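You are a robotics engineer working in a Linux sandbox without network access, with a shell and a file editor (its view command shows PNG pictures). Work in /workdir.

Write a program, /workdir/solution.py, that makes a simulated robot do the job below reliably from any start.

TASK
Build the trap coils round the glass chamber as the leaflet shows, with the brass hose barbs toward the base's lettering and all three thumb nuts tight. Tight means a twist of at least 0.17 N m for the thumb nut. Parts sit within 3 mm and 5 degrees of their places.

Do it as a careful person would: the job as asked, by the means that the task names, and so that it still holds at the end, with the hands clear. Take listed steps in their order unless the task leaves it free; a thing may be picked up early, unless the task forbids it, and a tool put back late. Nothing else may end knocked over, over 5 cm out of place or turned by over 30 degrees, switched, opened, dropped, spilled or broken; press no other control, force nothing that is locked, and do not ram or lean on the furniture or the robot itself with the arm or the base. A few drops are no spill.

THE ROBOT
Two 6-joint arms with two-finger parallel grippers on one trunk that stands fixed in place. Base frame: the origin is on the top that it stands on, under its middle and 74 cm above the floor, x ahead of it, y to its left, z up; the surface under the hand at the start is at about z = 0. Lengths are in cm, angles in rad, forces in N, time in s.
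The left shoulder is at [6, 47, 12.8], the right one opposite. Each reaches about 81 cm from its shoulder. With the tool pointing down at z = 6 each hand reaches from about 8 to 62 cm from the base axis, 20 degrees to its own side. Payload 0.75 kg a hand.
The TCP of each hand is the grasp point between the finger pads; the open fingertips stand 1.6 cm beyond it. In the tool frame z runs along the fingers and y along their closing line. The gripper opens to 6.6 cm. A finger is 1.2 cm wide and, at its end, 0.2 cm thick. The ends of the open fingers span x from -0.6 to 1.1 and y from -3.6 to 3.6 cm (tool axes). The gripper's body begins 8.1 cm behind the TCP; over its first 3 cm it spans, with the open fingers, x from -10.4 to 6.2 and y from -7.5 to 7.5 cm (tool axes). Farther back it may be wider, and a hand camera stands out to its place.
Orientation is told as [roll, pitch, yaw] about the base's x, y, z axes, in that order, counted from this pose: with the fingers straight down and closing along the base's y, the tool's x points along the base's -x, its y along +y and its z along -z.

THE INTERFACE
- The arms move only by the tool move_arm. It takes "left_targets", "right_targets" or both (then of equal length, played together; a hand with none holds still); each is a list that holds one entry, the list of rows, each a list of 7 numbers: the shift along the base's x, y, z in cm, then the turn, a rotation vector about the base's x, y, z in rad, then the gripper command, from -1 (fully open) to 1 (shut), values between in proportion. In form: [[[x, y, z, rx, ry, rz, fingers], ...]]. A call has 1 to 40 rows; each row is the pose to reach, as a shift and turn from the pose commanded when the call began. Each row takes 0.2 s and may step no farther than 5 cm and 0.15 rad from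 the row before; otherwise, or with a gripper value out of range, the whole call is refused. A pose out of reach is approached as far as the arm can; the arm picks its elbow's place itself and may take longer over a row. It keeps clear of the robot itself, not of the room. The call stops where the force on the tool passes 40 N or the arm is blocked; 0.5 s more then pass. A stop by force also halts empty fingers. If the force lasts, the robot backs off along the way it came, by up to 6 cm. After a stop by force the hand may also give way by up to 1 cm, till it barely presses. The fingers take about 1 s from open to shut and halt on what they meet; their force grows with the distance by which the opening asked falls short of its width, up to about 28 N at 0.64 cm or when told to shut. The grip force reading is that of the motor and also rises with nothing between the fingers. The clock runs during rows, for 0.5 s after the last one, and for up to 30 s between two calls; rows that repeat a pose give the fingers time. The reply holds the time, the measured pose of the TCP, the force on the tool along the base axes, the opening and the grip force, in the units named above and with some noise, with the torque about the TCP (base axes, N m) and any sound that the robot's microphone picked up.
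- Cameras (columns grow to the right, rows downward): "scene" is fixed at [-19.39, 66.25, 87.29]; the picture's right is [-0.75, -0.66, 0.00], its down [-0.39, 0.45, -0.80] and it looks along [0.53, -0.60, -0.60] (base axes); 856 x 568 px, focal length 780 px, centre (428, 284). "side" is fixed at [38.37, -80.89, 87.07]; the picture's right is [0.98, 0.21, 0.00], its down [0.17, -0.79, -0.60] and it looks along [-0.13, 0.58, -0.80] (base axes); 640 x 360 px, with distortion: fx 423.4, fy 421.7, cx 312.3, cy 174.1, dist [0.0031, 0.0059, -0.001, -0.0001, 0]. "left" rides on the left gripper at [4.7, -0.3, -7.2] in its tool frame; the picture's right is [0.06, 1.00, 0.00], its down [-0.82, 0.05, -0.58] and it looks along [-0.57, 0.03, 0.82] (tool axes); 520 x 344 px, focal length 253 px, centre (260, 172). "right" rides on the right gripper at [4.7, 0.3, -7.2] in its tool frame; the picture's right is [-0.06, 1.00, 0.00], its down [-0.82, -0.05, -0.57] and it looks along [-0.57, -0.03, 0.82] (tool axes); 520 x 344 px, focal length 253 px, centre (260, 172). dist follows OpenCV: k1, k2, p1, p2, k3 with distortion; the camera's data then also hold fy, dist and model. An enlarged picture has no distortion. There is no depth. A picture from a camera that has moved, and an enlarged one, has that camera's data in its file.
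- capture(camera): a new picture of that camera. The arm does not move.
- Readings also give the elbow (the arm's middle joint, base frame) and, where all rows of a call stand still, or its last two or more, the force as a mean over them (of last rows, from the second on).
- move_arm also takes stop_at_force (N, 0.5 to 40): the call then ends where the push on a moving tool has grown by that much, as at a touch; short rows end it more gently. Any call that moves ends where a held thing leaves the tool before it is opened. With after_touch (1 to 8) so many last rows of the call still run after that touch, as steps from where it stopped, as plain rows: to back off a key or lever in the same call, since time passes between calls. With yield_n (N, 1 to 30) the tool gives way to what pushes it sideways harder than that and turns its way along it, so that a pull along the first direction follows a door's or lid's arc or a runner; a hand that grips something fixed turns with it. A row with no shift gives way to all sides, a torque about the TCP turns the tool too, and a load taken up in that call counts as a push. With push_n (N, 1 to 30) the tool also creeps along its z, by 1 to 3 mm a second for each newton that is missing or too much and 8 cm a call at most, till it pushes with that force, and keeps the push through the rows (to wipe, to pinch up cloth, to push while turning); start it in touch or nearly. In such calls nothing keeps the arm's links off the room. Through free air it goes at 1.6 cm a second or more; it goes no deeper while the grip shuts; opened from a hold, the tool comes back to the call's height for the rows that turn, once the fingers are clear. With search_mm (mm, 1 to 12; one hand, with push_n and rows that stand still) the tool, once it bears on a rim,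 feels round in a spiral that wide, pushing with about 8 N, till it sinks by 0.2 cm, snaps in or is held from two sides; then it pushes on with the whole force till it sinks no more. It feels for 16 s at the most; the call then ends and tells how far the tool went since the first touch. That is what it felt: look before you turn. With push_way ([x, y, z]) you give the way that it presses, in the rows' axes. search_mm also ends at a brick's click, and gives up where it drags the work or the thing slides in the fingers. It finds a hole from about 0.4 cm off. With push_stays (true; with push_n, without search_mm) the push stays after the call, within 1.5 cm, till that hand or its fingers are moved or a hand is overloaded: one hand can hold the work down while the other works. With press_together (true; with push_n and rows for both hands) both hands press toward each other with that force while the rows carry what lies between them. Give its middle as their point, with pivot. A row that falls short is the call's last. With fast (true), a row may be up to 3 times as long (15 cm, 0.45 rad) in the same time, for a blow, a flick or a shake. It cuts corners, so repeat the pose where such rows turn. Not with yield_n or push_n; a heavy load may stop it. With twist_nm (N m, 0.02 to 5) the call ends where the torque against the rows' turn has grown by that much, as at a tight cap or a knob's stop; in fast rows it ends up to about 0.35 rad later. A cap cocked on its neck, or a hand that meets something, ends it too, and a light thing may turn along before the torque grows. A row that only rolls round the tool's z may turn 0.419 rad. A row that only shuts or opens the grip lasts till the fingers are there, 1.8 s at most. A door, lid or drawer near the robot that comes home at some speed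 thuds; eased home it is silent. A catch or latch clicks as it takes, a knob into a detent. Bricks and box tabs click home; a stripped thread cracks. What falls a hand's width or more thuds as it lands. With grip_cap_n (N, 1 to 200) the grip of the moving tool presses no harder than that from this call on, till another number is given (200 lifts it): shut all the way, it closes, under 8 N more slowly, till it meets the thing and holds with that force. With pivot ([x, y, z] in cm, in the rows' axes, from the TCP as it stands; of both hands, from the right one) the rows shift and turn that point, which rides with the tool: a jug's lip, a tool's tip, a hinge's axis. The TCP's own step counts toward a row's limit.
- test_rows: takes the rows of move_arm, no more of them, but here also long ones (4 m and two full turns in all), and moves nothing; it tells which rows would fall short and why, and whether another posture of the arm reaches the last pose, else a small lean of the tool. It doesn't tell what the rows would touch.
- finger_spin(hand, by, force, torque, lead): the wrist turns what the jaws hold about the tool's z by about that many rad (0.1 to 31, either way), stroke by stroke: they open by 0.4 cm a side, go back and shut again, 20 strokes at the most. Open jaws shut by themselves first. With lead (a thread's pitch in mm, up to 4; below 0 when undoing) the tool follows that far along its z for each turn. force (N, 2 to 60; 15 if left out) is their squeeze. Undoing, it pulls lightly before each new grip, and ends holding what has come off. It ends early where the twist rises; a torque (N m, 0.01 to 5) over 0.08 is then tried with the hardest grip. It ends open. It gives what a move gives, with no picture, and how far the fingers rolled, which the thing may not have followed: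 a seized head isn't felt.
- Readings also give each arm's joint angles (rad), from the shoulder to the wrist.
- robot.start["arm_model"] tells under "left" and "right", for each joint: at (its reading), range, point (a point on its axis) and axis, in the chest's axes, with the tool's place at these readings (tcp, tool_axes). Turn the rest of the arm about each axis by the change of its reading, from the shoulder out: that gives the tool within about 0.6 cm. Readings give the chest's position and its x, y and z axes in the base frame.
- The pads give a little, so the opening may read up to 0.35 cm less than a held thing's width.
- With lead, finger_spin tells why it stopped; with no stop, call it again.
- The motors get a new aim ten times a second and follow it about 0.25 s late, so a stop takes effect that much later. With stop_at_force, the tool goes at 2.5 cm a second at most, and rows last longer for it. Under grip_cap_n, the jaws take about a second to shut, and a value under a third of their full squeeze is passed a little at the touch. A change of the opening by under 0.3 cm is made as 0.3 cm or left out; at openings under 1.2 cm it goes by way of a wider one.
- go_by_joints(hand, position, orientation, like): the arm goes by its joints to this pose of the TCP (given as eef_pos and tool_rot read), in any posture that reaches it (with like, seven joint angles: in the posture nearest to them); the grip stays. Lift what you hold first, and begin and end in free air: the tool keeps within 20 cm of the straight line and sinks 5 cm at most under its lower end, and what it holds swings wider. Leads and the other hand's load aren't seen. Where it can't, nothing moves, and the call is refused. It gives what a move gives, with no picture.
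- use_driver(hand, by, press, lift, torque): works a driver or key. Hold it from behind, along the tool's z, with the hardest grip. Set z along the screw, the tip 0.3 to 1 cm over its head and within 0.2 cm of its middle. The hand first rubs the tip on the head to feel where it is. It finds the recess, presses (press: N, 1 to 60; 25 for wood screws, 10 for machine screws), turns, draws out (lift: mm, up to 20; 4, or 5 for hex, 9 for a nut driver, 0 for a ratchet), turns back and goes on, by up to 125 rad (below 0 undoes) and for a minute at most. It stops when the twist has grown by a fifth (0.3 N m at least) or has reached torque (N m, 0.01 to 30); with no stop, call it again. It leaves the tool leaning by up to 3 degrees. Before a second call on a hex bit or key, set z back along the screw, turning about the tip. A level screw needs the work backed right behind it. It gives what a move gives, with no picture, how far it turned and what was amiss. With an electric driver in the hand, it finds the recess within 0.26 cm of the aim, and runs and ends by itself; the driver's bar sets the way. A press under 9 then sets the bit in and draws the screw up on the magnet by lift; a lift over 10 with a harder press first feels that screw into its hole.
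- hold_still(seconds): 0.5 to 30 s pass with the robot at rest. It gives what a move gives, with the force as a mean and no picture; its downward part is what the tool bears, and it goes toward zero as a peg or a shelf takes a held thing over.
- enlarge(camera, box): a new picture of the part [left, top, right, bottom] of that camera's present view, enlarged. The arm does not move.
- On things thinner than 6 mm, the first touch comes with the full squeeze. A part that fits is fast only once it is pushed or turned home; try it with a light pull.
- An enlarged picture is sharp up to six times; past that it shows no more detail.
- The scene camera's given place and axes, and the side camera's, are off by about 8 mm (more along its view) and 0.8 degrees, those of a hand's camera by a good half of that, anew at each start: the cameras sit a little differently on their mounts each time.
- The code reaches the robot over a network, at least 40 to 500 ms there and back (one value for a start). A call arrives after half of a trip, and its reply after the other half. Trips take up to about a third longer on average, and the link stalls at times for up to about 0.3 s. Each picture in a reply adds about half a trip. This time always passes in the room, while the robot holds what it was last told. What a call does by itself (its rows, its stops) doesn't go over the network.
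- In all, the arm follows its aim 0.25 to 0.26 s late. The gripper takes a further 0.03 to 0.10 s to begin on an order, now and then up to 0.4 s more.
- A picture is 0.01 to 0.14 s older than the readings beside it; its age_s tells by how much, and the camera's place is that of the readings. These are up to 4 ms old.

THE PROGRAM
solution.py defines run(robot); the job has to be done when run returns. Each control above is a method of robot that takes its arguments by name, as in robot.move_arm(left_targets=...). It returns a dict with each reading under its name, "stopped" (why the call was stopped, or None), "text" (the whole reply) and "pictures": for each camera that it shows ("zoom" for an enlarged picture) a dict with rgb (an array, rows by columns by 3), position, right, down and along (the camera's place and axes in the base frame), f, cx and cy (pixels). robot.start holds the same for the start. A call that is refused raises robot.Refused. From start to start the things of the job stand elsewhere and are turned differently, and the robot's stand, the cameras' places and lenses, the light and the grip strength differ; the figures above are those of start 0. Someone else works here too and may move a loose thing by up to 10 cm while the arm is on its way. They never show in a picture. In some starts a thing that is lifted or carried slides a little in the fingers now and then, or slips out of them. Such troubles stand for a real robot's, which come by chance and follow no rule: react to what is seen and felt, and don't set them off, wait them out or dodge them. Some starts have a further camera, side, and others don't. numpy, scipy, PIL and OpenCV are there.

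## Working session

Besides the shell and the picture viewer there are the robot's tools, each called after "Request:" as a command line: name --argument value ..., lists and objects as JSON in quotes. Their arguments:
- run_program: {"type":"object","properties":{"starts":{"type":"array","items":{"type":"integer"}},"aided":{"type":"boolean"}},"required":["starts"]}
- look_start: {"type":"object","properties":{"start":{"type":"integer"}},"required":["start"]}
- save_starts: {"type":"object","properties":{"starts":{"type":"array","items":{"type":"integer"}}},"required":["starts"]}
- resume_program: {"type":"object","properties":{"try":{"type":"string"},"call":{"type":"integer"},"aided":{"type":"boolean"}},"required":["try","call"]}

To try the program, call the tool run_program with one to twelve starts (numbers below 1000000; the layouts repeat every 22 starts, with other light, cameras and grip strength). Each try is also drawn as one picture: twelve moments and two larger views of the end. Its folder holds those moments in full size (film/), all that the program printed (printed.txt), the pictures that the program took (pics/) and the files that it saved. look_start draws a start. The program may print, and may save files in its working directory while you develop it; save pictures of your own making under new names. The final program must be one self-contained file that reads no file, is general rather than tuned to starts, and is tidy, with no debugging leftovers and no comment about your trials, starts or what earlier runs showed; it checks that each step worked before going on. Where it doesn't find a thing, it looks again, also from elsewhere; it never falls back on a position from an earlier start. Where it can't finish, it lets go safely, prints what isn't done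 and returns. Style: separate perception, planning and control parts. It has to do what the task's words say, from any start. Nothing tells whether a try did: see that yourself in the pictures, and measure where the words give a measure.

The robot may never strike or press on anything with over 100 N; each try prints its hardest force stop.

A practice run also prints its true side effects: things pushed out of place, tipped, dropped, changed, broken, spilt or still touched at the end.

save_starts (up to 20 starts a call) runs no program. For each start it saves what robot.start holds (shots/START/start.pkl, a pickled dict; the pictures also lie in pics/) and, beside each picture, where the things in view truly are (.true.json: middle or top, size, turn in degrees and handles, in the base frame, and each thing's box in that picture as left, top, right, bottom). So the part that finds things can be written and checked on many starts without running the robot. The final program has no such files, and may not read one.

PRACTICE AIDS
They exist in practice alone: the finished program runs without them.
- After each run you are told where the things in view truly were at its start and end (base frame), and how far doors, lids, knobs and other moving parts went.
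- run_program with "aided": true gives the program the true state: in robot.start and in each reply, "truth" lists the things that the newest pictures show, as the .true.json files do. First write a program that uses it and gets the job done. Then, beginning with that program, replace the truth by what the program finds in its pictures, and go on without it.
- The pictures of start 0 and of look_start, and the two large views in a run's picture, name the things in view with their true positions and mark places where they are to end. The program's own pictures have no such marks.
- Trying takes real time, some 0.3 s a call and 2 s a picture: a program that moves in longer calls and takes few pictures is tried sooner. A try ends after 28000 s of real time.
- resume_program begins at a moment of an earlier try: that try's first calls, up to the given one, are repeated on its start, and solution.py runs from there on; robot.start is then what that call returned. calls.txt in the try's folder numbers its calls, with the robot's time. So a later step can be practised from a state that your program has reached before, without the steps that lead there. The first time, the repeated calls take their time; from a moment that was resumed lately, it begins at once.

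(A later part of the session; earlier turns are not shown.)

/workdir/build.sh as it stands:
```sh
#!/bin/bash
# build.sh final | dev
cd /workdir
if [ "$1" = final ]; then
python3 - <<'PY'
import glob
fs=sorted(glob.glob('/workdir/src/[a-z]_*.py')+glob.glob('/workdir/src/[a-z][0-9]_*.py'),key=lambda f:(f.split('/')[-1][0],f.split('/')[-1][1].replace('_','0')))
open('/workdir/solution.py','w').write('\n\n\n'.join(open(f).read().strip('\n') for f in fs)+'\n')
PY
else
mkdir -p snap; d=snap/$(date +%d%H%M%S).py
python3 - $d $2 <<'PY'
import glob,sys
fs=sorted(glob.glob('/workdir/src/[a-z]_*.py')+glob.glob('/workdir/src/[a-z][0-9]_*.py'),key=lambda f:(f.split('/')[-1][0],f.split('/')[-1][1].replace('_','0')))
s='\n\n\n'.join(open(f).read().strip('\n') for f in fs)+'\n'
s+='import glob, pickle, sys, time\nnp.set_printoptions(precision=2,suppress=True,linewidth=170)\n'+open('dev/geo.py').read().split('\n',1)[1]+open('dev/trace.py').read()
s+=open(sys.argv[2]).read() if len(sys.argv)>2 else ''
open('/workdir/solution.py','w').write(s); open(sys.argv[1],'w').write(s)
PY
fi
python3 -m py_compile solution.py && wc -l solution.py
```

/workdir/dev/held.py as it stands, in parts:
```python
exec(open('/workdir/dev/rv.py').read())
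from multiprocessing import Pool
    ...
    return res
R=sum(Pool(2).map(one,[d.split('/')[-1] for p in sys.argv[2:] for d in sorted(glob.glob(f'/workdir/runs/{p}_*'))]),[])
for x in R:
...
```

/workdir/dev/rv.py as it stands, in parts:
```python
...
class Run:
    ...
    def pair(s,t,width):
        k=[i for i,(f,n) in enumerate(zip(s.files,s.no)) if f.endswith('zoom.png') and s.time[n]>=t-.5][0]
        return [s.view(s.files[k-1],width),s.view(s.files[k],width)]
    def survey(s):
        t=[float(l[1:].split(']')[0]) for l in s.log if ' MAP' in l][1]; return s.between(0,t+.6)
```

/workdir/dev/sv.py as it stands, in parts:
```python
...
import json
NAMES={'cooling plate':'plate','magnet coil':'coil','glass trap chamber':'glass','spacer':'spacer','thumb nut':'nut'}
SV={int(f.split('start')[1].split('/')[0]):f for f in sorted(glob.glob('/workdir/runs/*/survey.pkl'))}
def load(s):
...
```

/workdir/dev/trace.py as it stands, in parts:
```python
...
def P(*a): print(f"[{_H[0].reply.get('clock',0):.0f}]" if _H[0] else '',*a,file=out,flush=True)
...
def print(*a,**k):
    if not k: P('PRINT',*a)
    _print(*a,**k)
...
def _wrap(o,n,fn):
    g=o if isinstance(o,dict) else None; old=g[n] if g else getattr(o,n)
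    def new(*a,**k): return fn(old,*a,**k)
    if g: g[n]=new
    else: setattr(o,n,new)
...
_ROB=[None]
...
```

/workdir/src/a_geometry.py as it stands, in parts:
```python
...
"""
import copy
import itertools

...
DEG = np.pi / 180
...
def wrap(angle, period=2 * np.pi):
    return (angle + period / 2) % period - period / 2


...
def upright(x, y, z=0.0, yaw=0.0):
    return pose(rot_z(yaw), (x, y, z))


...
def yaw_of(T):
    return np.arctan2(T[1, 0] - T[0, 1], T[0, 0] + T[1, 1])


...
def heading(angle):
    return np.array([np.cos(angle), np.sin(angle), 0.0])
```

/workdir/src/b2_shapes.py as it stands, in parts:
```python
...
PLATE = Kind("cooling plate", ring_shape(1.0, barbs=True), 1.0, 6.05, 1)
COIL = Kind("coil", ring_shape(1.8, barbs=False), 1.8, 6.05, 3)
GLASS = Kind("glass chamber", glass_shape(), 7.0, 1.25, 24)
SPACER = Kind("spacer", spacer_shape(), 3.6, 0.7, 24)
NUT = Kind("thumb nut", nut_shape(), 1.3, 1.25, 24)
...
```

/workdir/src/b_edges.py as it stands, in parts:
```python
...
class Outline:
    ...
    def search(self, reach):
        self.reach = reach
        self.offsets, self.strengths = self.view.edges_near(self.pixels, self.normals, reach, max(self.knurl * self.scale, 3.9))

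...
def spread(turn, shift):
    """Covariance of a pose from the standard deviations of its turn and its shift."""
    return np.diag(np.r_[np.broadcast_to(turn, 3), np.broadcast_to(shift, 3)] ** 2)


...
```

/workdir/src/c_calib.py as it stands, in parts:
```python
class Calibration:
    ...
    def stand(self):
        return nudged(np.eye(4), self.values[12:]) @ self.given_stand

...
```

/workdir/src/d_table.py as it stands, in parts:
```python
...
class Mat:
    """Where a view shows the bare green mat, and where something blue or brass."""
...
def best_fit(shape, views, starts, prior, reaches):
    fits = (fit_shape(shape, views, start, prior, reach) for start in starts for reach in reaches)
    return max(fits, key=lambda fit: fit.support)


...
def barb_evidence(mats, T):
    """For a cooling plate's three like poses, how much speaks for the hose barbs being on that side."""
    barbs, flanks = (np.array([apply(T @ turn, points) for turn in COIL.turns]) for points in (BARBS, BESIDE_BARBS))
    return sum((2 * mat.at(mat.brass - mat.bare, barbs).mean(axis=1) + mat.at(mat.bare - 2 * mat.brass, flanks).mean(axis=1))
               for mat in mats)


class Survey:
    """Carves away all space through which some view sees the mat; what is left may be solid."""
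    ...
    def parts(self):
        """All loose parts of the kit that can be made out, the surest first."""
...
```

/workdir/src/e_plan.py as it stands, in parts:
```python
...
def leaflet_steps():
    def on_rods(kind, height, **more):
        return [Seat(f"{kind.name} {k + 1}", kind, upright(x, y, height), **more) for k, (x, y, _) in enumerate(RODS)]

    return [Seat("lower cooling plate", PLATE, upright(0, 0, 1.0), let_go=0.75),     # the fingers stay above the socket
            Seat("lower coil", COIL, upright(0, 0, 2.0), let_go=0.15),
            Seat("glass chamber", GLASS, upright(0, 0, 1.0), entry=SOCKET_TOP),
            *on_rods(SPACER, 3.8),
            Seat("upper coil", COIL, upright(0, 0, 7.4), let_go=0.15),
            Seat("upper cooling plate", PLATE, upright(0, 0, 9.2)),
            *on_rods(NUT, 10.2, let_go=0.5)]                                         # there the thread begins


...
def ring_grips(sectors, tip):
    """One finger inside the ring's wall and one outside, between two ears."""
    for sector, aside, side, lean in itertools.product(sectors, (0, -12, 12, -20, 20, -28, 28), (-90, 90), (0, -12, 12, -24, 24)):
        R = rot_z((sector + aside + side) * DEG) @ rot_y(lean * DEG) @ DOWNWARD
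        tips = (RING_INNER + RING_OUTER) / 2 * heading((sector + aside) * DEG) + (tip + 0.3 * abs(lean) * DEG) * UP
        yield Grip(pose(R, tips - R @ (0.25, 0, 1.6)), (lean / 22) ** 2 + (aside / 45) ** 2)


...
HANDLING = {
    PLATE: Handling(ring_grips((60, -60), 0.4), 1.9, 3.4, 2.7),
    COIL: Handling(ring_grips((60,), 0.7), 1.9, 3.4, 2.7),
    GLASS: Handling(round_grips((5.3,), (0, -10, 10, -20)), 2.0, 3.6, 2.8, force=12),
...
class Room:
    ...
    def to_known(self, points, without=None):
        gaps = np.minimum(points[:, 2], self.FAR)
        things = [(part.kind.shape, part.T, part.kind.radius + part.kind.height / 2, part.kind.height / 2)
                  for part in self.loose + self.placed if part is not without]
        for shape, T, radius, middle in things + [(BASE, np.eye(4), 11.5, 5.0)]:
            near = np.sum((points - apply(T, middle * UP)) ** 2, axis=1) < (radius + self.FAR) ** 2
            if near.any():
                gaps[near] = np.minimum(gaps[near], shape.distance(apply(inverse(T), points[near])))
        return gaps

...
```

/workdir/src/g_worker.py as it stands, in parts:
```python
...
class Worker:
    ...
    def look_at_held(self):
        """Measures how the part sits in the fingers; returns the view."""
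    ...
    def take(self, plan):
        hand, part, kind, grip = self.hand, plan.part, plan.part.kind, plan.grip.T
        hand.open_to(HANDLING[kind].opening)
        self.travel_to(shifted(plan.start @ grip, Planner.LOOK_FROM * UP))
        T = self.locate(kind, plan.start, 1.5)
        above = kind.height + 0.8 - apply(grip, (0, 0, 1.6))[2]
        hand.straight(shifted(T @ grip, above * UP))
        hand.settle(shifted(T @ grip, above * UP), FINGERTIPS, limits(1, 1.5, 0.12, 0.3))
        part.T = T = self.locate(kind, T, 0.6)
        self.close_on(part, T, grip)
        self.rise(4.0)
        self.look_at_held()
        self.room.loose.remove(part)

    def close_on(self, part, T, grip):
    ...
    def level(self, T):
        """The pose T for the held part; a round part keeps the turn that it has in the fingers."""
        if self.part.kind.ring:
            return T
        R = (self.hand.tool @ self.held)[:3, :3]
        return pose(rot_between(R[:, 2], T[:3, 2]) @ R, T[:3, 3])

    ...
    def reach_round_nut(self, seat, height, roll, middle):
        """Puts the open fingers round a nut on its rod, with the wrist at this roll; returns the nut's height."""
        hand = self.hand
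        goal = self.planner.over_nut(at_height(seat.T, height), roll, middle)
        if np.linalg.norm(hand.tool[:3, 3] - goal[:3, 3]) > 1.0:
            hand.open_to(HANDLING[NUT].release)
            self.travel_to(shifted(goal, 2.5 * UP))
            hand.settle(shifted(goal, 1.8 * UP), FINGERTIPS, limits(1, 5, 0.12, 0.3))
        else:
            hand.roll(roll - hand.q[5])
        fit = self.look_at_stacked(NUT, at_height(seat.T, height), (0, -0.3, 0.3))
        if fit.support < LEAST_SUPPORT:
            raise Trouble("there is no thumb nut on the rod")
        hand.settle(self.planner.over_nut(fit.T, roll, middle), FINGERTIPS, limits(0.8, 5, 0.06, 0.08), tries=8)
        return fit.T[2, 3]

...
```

```bash
cd /workdir && cat > dev/barb.py <<'PY'
exec(open('/workdir/dev/rv.py').read())
from multiprocessing import Pool
NAMES={'cooling plate':PLATE,'magnet coil':COIL,'glass trap chamber':GLASS,'spacer':SPACER,'thumb nut':NUT}
def truth(r):
    th={}
    for f in glob.glob(f'/workdir/shots/{r.n}/pics/*.true.json'):
        for t in json.load(open(f))['things']:
            if t['name'] in NAMES: th[tuple(t['centre'])]=t
    tr=[]
    for c,t in th.items():
        k=NAMES[t['name']]; yaw=(t['yaw']+90)*DEG; p=np.array([c[0],c[1],0])-heading(yaw)*{COIL:.975,PLATE:.05}.get(k,0)
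        T=r.cal.stand@upright(p[0],p[1],0,yaw); tr.append((k,upright(*T[:2,3],0,yaw_of(T))))
    return tr
def one(name):
    r=Run(name); S=Survey(r.survey()); ps=S.parts(); tr=truth(r); o=[name[4:]+' '+''.join(sorted(p.kind.name[:3][::2][1] for p in ps))]
    for p in ps:
        if p.kind is PLATE:
            k,T=min(tr,key=lambda t:np.linalg.norm(t[1][:2,3]-p.T[:2,3]))
            o.append(f'| {p.support:.2f} err {wrap(yaw_of(p.T)-yaw_of(T))/DEG:.0f} ev {barb_evidence(S.mats,p.T).round(1)}')
    cur=None
    for l in r.log:
        m=re.search(r'TAKE (\w+) (.*?) \[(.*?)\]',l)
        if m: cur=m[2] if m[1]=='right' else None
        m=re.search(r'^\[(\d+)\]\s+locate (\S+) \d+ \[(.*?)\]',l)
        if m and cur=='cooling plate':
            vs=r.pair(int(m[1]),3.4); xy=[float(x) for x in m[3].split()][:2]
            k,T=min(tr,key=lambda t:np.linalg.norm(t[1][:2,3]-xy))
            f=best_fit(PLATE.shape,vs,[upright(*xy,0,yaw_of(T)+a*DEG) for a in(0,-5,5,-10,10)],spread([.004,.004,.08],[1,1,.08]),(.4,))
            o.append(f'\n    {f.support:.2f} {barb_evidence([Mat(vs[0])],f.T).round(1)}')
    return ' '.join(o).replace('\n   ',' ;')
for x in Pool(2).map(one,[d.split('/')[-1] for p in sys.argv[1:] for d in sorted(glob.glob(f'/workdir/runs/{p}_*'))]): print(x)
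PY
time python3 dev/barb.py 021
```

```text
start10 aaaaiioouuu | 0.89 err -1 ev [ 10.9  -8.  -13.8] | 0.84 err -1 ev [  8.9 -10.6  -7.3]  ; 0.93 [ 0.6 -1.2 -1.3]  ; 0.89 [ 0.8  0.3 -1.2]  ; 0.94 [ 0.5 -1.  -1.3]  ; 0.89 [ 0.7  0.3 -1.2]  ; 0.92 [ 0.6 -1.3 -0.3]  ; 0.94 [ 1.2 -1.1  0.3]  ; 0.95 [ 0.5 -1.  -0.4]  ; 0.93 [ 0.7 -0.5  0. ]
start11 aaaaiioouuu | 0.89 err -1 ev [  9.5 -11.2  -5.2] | 0.82 err -0 ev [ 10.6 -10.8  -4.9]  ; 0.93 [ 0.6 -0.1 -1.3]  ; 0.93 [ 1.2  0.3 -1.2]  ; 0.91 [ 0.2 -1.   0.3]  ; 0.90 [ 0.3 -0.6  0. ]
start12 aaaaiioouuu | 0.90 err -0 ev [ 13.   -5.7 -11.8] | 0.82 err -0 ev [24.5 -9.7 -8.2]  ; 0.93 [ 0.2 -1.  -0.8]  ; 0.90 [ 0.8 -1.2  0.3]  ; 0.93 [ 0.5 -1.  -0.4]  ; 0.95 [ 0.7 -0.6  0. ]
start13 aaaaiioouuu | 0.87 err -1 ev [ 20.7 -12.5 -11.1] | 0.83 err -0 ev [ 8.8 -7.2  0. ]  ; 0.93 [ 0.  -1.3 -0.2]  ; 0.92 [ 0.6 -1.2  0.3]  ; 0.93 [ 1.3 -1.1  0. ]  ; 0.94 [ 0.3 -0.8  0. ]  ; 0.94 [ 1.3 -1.1  0. ]  ; 0.93 [ 0.3 -0.5  0. ]
start2 aaaaiioouuu | 0.89 err 0 ev [12.4 -5.  -4.7] | 0.83 err 1 ev [ 19.5 -13.5  -7.3]  ; 0.93 [ 0.6 -1.3  0.2]  ; 0.94 [ 1.2 -1.1  0.3]  ; 0.94 [ 0.8 -1.   0.3]  ; 0.13 [ 0.  -0.8  0. ]  ; 0.93 [ 0.1 -1.  -0.7]  ; 0.92 [ 0.1 -0.6  0. ]
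start3 aaaaiioouuu | 0.90 err 1 ev [ 14.9 -10.   -9.2] | 0.88 err 1 ev [ 14.7 -11.9  -8.4]  ; 0.94 [ 0.2 -1.3 -0.3]  ; 0.92 [ 1.5 -1.2  0.3]  ; 0.93 [ 0.2 -1.   0.1]  ; 0.92 [ 0.6 -0.7  0. ]
start4 aaaaiioouuu | 0.87 err 0 ev [ 16.2  -9.  -10.7] | 0.80 err -0 ev [20.3 -9.  -9.6]  ; 0.92 [ 0.2 -1.2 -0.2]  ; 0.91 [ 0.8 -1.2  0.3]  ; 0.91 [ 0.5 -1.   0.1]  ; 0.89 [ 0.6 -0.6  0. ]
start5 aaaaiioouuu | 0.88 err -1 ev [ 21.8  -6.4 -10.9] | 0.84 err -1 ev [ 15.5  -9.7 -12.5]  ; 0.94 [ 0.6 -1.  -0.2]  ; 0.89 [ 1.2 -1.2  0.3]  ; 0.92 [ 1.3 -0.7 -1. ]  ; 0.96 [ 0.  -0.8 -0.7]
start6 aaaaiioouuu | 0.90 err 0 ev [ 13.   -6.3 -12.4] | 0.85 err -0 ev [14.6 -9.9 -8.8]  ; 0.94 [ 0.2 -1.2 -0.1]  ; 0.13 [-1.3 -0.6 -0.6]  ; 0.96 [ 0.2 -1.2 -0.2]  ; 0.90 [ 0.6 -1.2  0.3]  ; 0.94 [ 0.6  0.  -1. ]  ; 0.95 [ 0.  -0.2 -0.7]
start7 aaaaiioouuu | 0.89 err 0 ev [ 14.6 -10.2  -5.2] | 0.82 err -0 ev [17.7 -8.5 -6. ]  ; 0.95 [ 0.4 -1.  -0.2]  ; 0.92 [ 1.2 -1.2  0.3]  ; 0.94 [ 0.4 -1.  -1.3]  ; 0.92 [ 0.3 -1.2 -1.2]
start8 aaaaiioouuu | 0.90 err 1 ev [20.1 -8.9 -8.9] | 0.90 err 1 ev [ 23.2 -12.7  -5.3]  ; 0.93 [ 0.2 -1.  -0.4]  ; 0.90 [ 1.5 -1.2  0.3]  ; 0.94 [ 1.1  0.3 -1. ]  ; 0.94 [ 1.3  0.  -0.8]  ; 0.93 [ 1.5  0.2 -1. ]  ; 0.93 [ 1.5  0.  -0.8]
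start9 aaaaiioouuu | 0.90 err 0 ev [13.4 -8.4 -5. ] | 0.84 err 1 ev [16.1 -4.8 -9.8]  ; 0.94 [ 0.1 -1.3  0.3]  ; 0.94 [ 0.7 -1.2  0.3]  ; 0.94 [ 0.2 -1.   0.2]  ; 0.90 [ 0.5 -0.8  0. ]
real	0m41.162s
user	1m18.486s
sys	0m2.632s
```

```bash
cd /workdir && ls runs | tr '\n' ' '; echo; for d in runs/02[01]_*; do echo "== $d"; python3 - $d <<'PY'
import re,sys
kind=None;n=0
for l in open(sys.argv[1]+'/out.txt'):
    m=re.search(r'TAKE (\w+) (.*?) \[',l)
    if m: kind=m[2];n+=1
    m=re.search(r'^\[(\d+)\]\s+held (\S+) (\d+) \[(.*?)\] \[(.*?)\]',l)
    if m:
        d=[float(x) for x in m[5].split()]; a=[float(x) for x in m[4].split()]
        if abs(d[2])>.17: print('  ',n,kind,m[1],m[2],a,d)
    if 'PRINT' in l and 'twist' not in l and 'built' not in l or 'STOP' in l and 'twist' not in l and 'torque' not in l: print('  ',n,l.strip()[:150])
PY
done
```

```text
002_start0 003_start0 004_start0 005_start0 005_start1 005_start2 006_start0 007_start0 008_start0 009_start0 010_start0 011_start0 012_start0 013_start0 014_start0 015_start0 016_start0 017_start16 017_start3 018_start0 018_start1 018_start10 018_start13 018_start14 018_start15 018_start19 018_start2 019_start0 019_start1 020_start0 021_start10 021_start11 021_start12 021_start13 021_start2 021_start3 021_start4 021_start5 021_start6 021_start7 021_start8 021_start9 
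== runs/020_start0
== runs/021_start10
   1 [174]   STOP stopped in row 10 (right hand): the held thing left the tool; the commanded pose is now th [-14.77  -2.59   5.96] [1.3, 1.2, 0.6]
   1 [174] PRINT lower cooling plate: stopped in row 10 (right hand): the held thing left the tool; the commanded pose is now the measured one
   2 [284]   STOP stopped in row 9 (right hand): the held thing left the tool; the commanded pose is now the [-13.58  -2.22   6.05] [1.0, 2.3, 0.2]
   2 [284] PRINT lower cooling plate: stopped in row 9 (right hand): the held thing left the tool; the commanded pose is now the measured one
   5 glass chamber 520 0.82 [0.54, 0.57, -0.0] [-0.08, 0.07, -0.3]
   10 coil 981 0.44 [-2.06, 0.54, 0.73] [0.09, -0.13, -0.43]
   10 [981] PRINT upper coil: the coil does not sit in the fingers as it should
   10 coil 990 0.46 [-2.14, 1.41, 0.89] [0.06, -0.1, -0.48]
   10 [990] PRINT upper coil: the coil does not sit in the fingers as it should
   10 coil 995 0.48 [-1.5, 0.83, 0.82] [0.08, -0.08, -0.51]
   10 [995] PRINT upper coil: the coil does not sit in the fingers as it should
   10 coil 1000 0.54 [-0.57, 0.51, 0.79] [0.07, -0.05, -0.59]
== runs/021_start11
   10 [782] PRINT thumb nut 2: the thumb nut is no longer where it was
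== runs/021_start12
   12 [1154] PRINT thumb nut 3: the thumb nut is no longer where it was
== runs/021_start13
   8 [489]   STOP stopped in row 8 (right hand): the held thing left the tool; the commanded pose is now the [-13.4  -31.44   5.9 ] [0.9, 0.0, -0.1]
   8 [489] PRINT upper cooling plate: stopped in row 8 (right hand): the held thing left the tool; the commanded pose is now the measured one
== runs/021_start2
   9 [778] PRINT upper cooling plate: the cooling plate is no longer where it was
== runs/021_start3
== runs/021_start4
   9 [500] PRINT thumb nut 1: the thumb nut is no longer where it was
== runs/021_start5
   2 [226] PRINT lower coil: the coil is no longer where it was
== runs/021_start6
   1 [162] PRINT lower cooling plate: the cooling plate is no longer where it was
== runs/021_start7
== runs/021_start8
   1 [181]   STOP stopped in row 8 (right hand): the held thing left the tool; the commanded pose is now the [ 2.07 -2.22 10.79] [0.0, 0.7, 2.4]
   1 [181] PRINT lower cooling plate: stopped in row 8 (right hand): the held thing left the tool; the commanded pose is now the measured one
   3 glass chamber 291 0.79 [0.73, 0.12, -0.0] [-0.02, 0.08, -0.23]
   9 [750]   STOP stopped in row 8 (right hand): the held thing left the tool; the commanded pose is now the [-14.3  -12.39   6.1 ] [-1.2, 1.3, -0.1]
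   9 [750] PRINT upper cooling plate: stopped in row 8 (right hand): the held thing left the tool; the commanded pose is now the measured one
== runs/021_start9
   2 [193] PRINT lower coil: the coil is no longer where it was
```

```bash
cd /workdir && for d in runs/019_* runs/021_*; do python3 - $d <<'PY'
import re,sys
kind=None;n=0
for l in open(sys.argv[1]+'/out.txt'):
    m=re.search(r'TAKE (\w+) (.*?) \[',l)
    if m: kind=m[2];n+=1;k=0
    m=re.search(r'^\[(\d+)\]\s+held (\S+) (\d+) \[(.*?)\] \[(.*?)\]',l)
    if m:
        d=[float(x) for x in m[5].split()]; a=[float(x) for x in m[4].split()];k+=1
        if (max(map(abs,d))>.2 or max(map(abs,a))>3) and kind[0]!='g': print(sys.argv[1][5:],n,kind,k,m[1],m[2],a,d)
    if '019' in sys.argv[1] and 'left the' in l and 'STOP' in l: print(sys.argv[1],n,kind,l[:8],l[-45:-1])
PY
done
```

```text
019_start0 1 cooling plate 3 164 0.77 [1.3, 3.52, -0.5] [-0.05, 0.02, 0.02]
019_start0 2 coil 1 210 0.73 [0.17, 0.53, 3.77] [0.12, -0.0, 0.04]
019_start0 5 spacer 2 363 0.97 [0.23, 0.03, -0.0] [0.01, 0.01, -0.35]
019_start0 6 spacer 1 639 0.95 [0.34, -0.14, 0.0] [-0.22, 0.12, 0.09]
runs/019_start0 8 coil [730]    he [  5.08 -12.52  17.09] [-0.8, -0.3, -0.7]
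021_start10 4 coil 1 450 0.72 [-0.24, -0.45, -3.44] [-0.07, 0.15, 0.02]
021_start10 10 coil 2 981 0.44 [-2.06, 0.54, 0.73] [0.09, -0.13, -0.43]
021_start10 10 coil 3 990 0.46 [-2.14, 1.41, 0.89] [0.06, -0.1, -0.48]
021_start10 10 coil 4 995 0.48 [-1.5, 0.83, 0.82] [0.08, -0.08, -0.51]
021_start10 10 coil 5 1000 0.54 [-0.57, 0.51, 0.79] [0.07, -0.05, -0.59]
021_start11 7 coil 1 490 0.76 [0.32, 0.49, 4.3] [0.31, -0.1, -0.01]
021_start13 7 coil 1 449 0.72 [0.18, 0.33, 3.77] [0.2, -0.04, -0.02]
021_start3 2 coil 1 207 0.67 [-0.77, -0.61, -4.3] [0.04, 0.04, 0.03]
021_start3 7 spacer 1 588 0.99 [-0.3, 0.23, -0.0] [-0.21, 0.0, 0.13]
021_start5 12 thumb nut 1 1180 0.96 [-0.92, -4.0, -0.0] [0.02, 0.02, -0.15]
021_start7 7 coil 1 538 0.77 [0.15, 0.05, 3.11] [0.28, -0.01, 0.05]
021_start9 4 coil 1 460 0.76 [0.57, 0.25, 0.11] [0.21, 0.04, 0.05]
021_start9 9 coil 1 678 0.82 [0.78, 2.11, -4.17] [-0.22, -0.02, 0.03]
```

```bash
cd /workdir && python3 - <<'PY'
def sub(f,a,b):
    s=open(f).read(); assert s.count(a)==1,(f,a,s.count(a)); open(f,'w').write(s.replace(a,b))
sub('src/e_plan.py','let_go=0.75)','let_go=0.95)')
sub('src/e_plan.py','ring_grips((60, -60), 0.4)','ring_grips((60, -60), 0.2)')
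sub('src/e_plan.py','ring_grips((60,), 0.7)','ring_grips((60,), 0.4)')
sub('src/e_plan.py','gaps = np.minimum(points[:, 2], self.FAR)','gaps = np.minimum(points[:, 2] + 0.2, self.FAR)             # the fingertips may come close to the mat')
sub('src/g_worker.py','''        self.look_at_held()
        end = self.level(end)
''','''        with contextlib.suppress(Trouble):          # a part that is not made out has to be put down all the same
            self.look_at_held()
        end = self.level(end)
''')
sub('src/a_geometry.py','import copy\n','import contextlib\nimport copy\n')
PY
cat >> dev/trace.py <<'PY'
_nh=[0]
def _lk(old,self):
    n=_ROB[0].n; v=old(self)
    if _ROB[0].n>n+1: _nh[0]+=1; P('  relook',_nh[0])
    return v
_wrap(Hand,'look',_lk)
PY
./build.sh dev
```

```text
2029 solution.py
```

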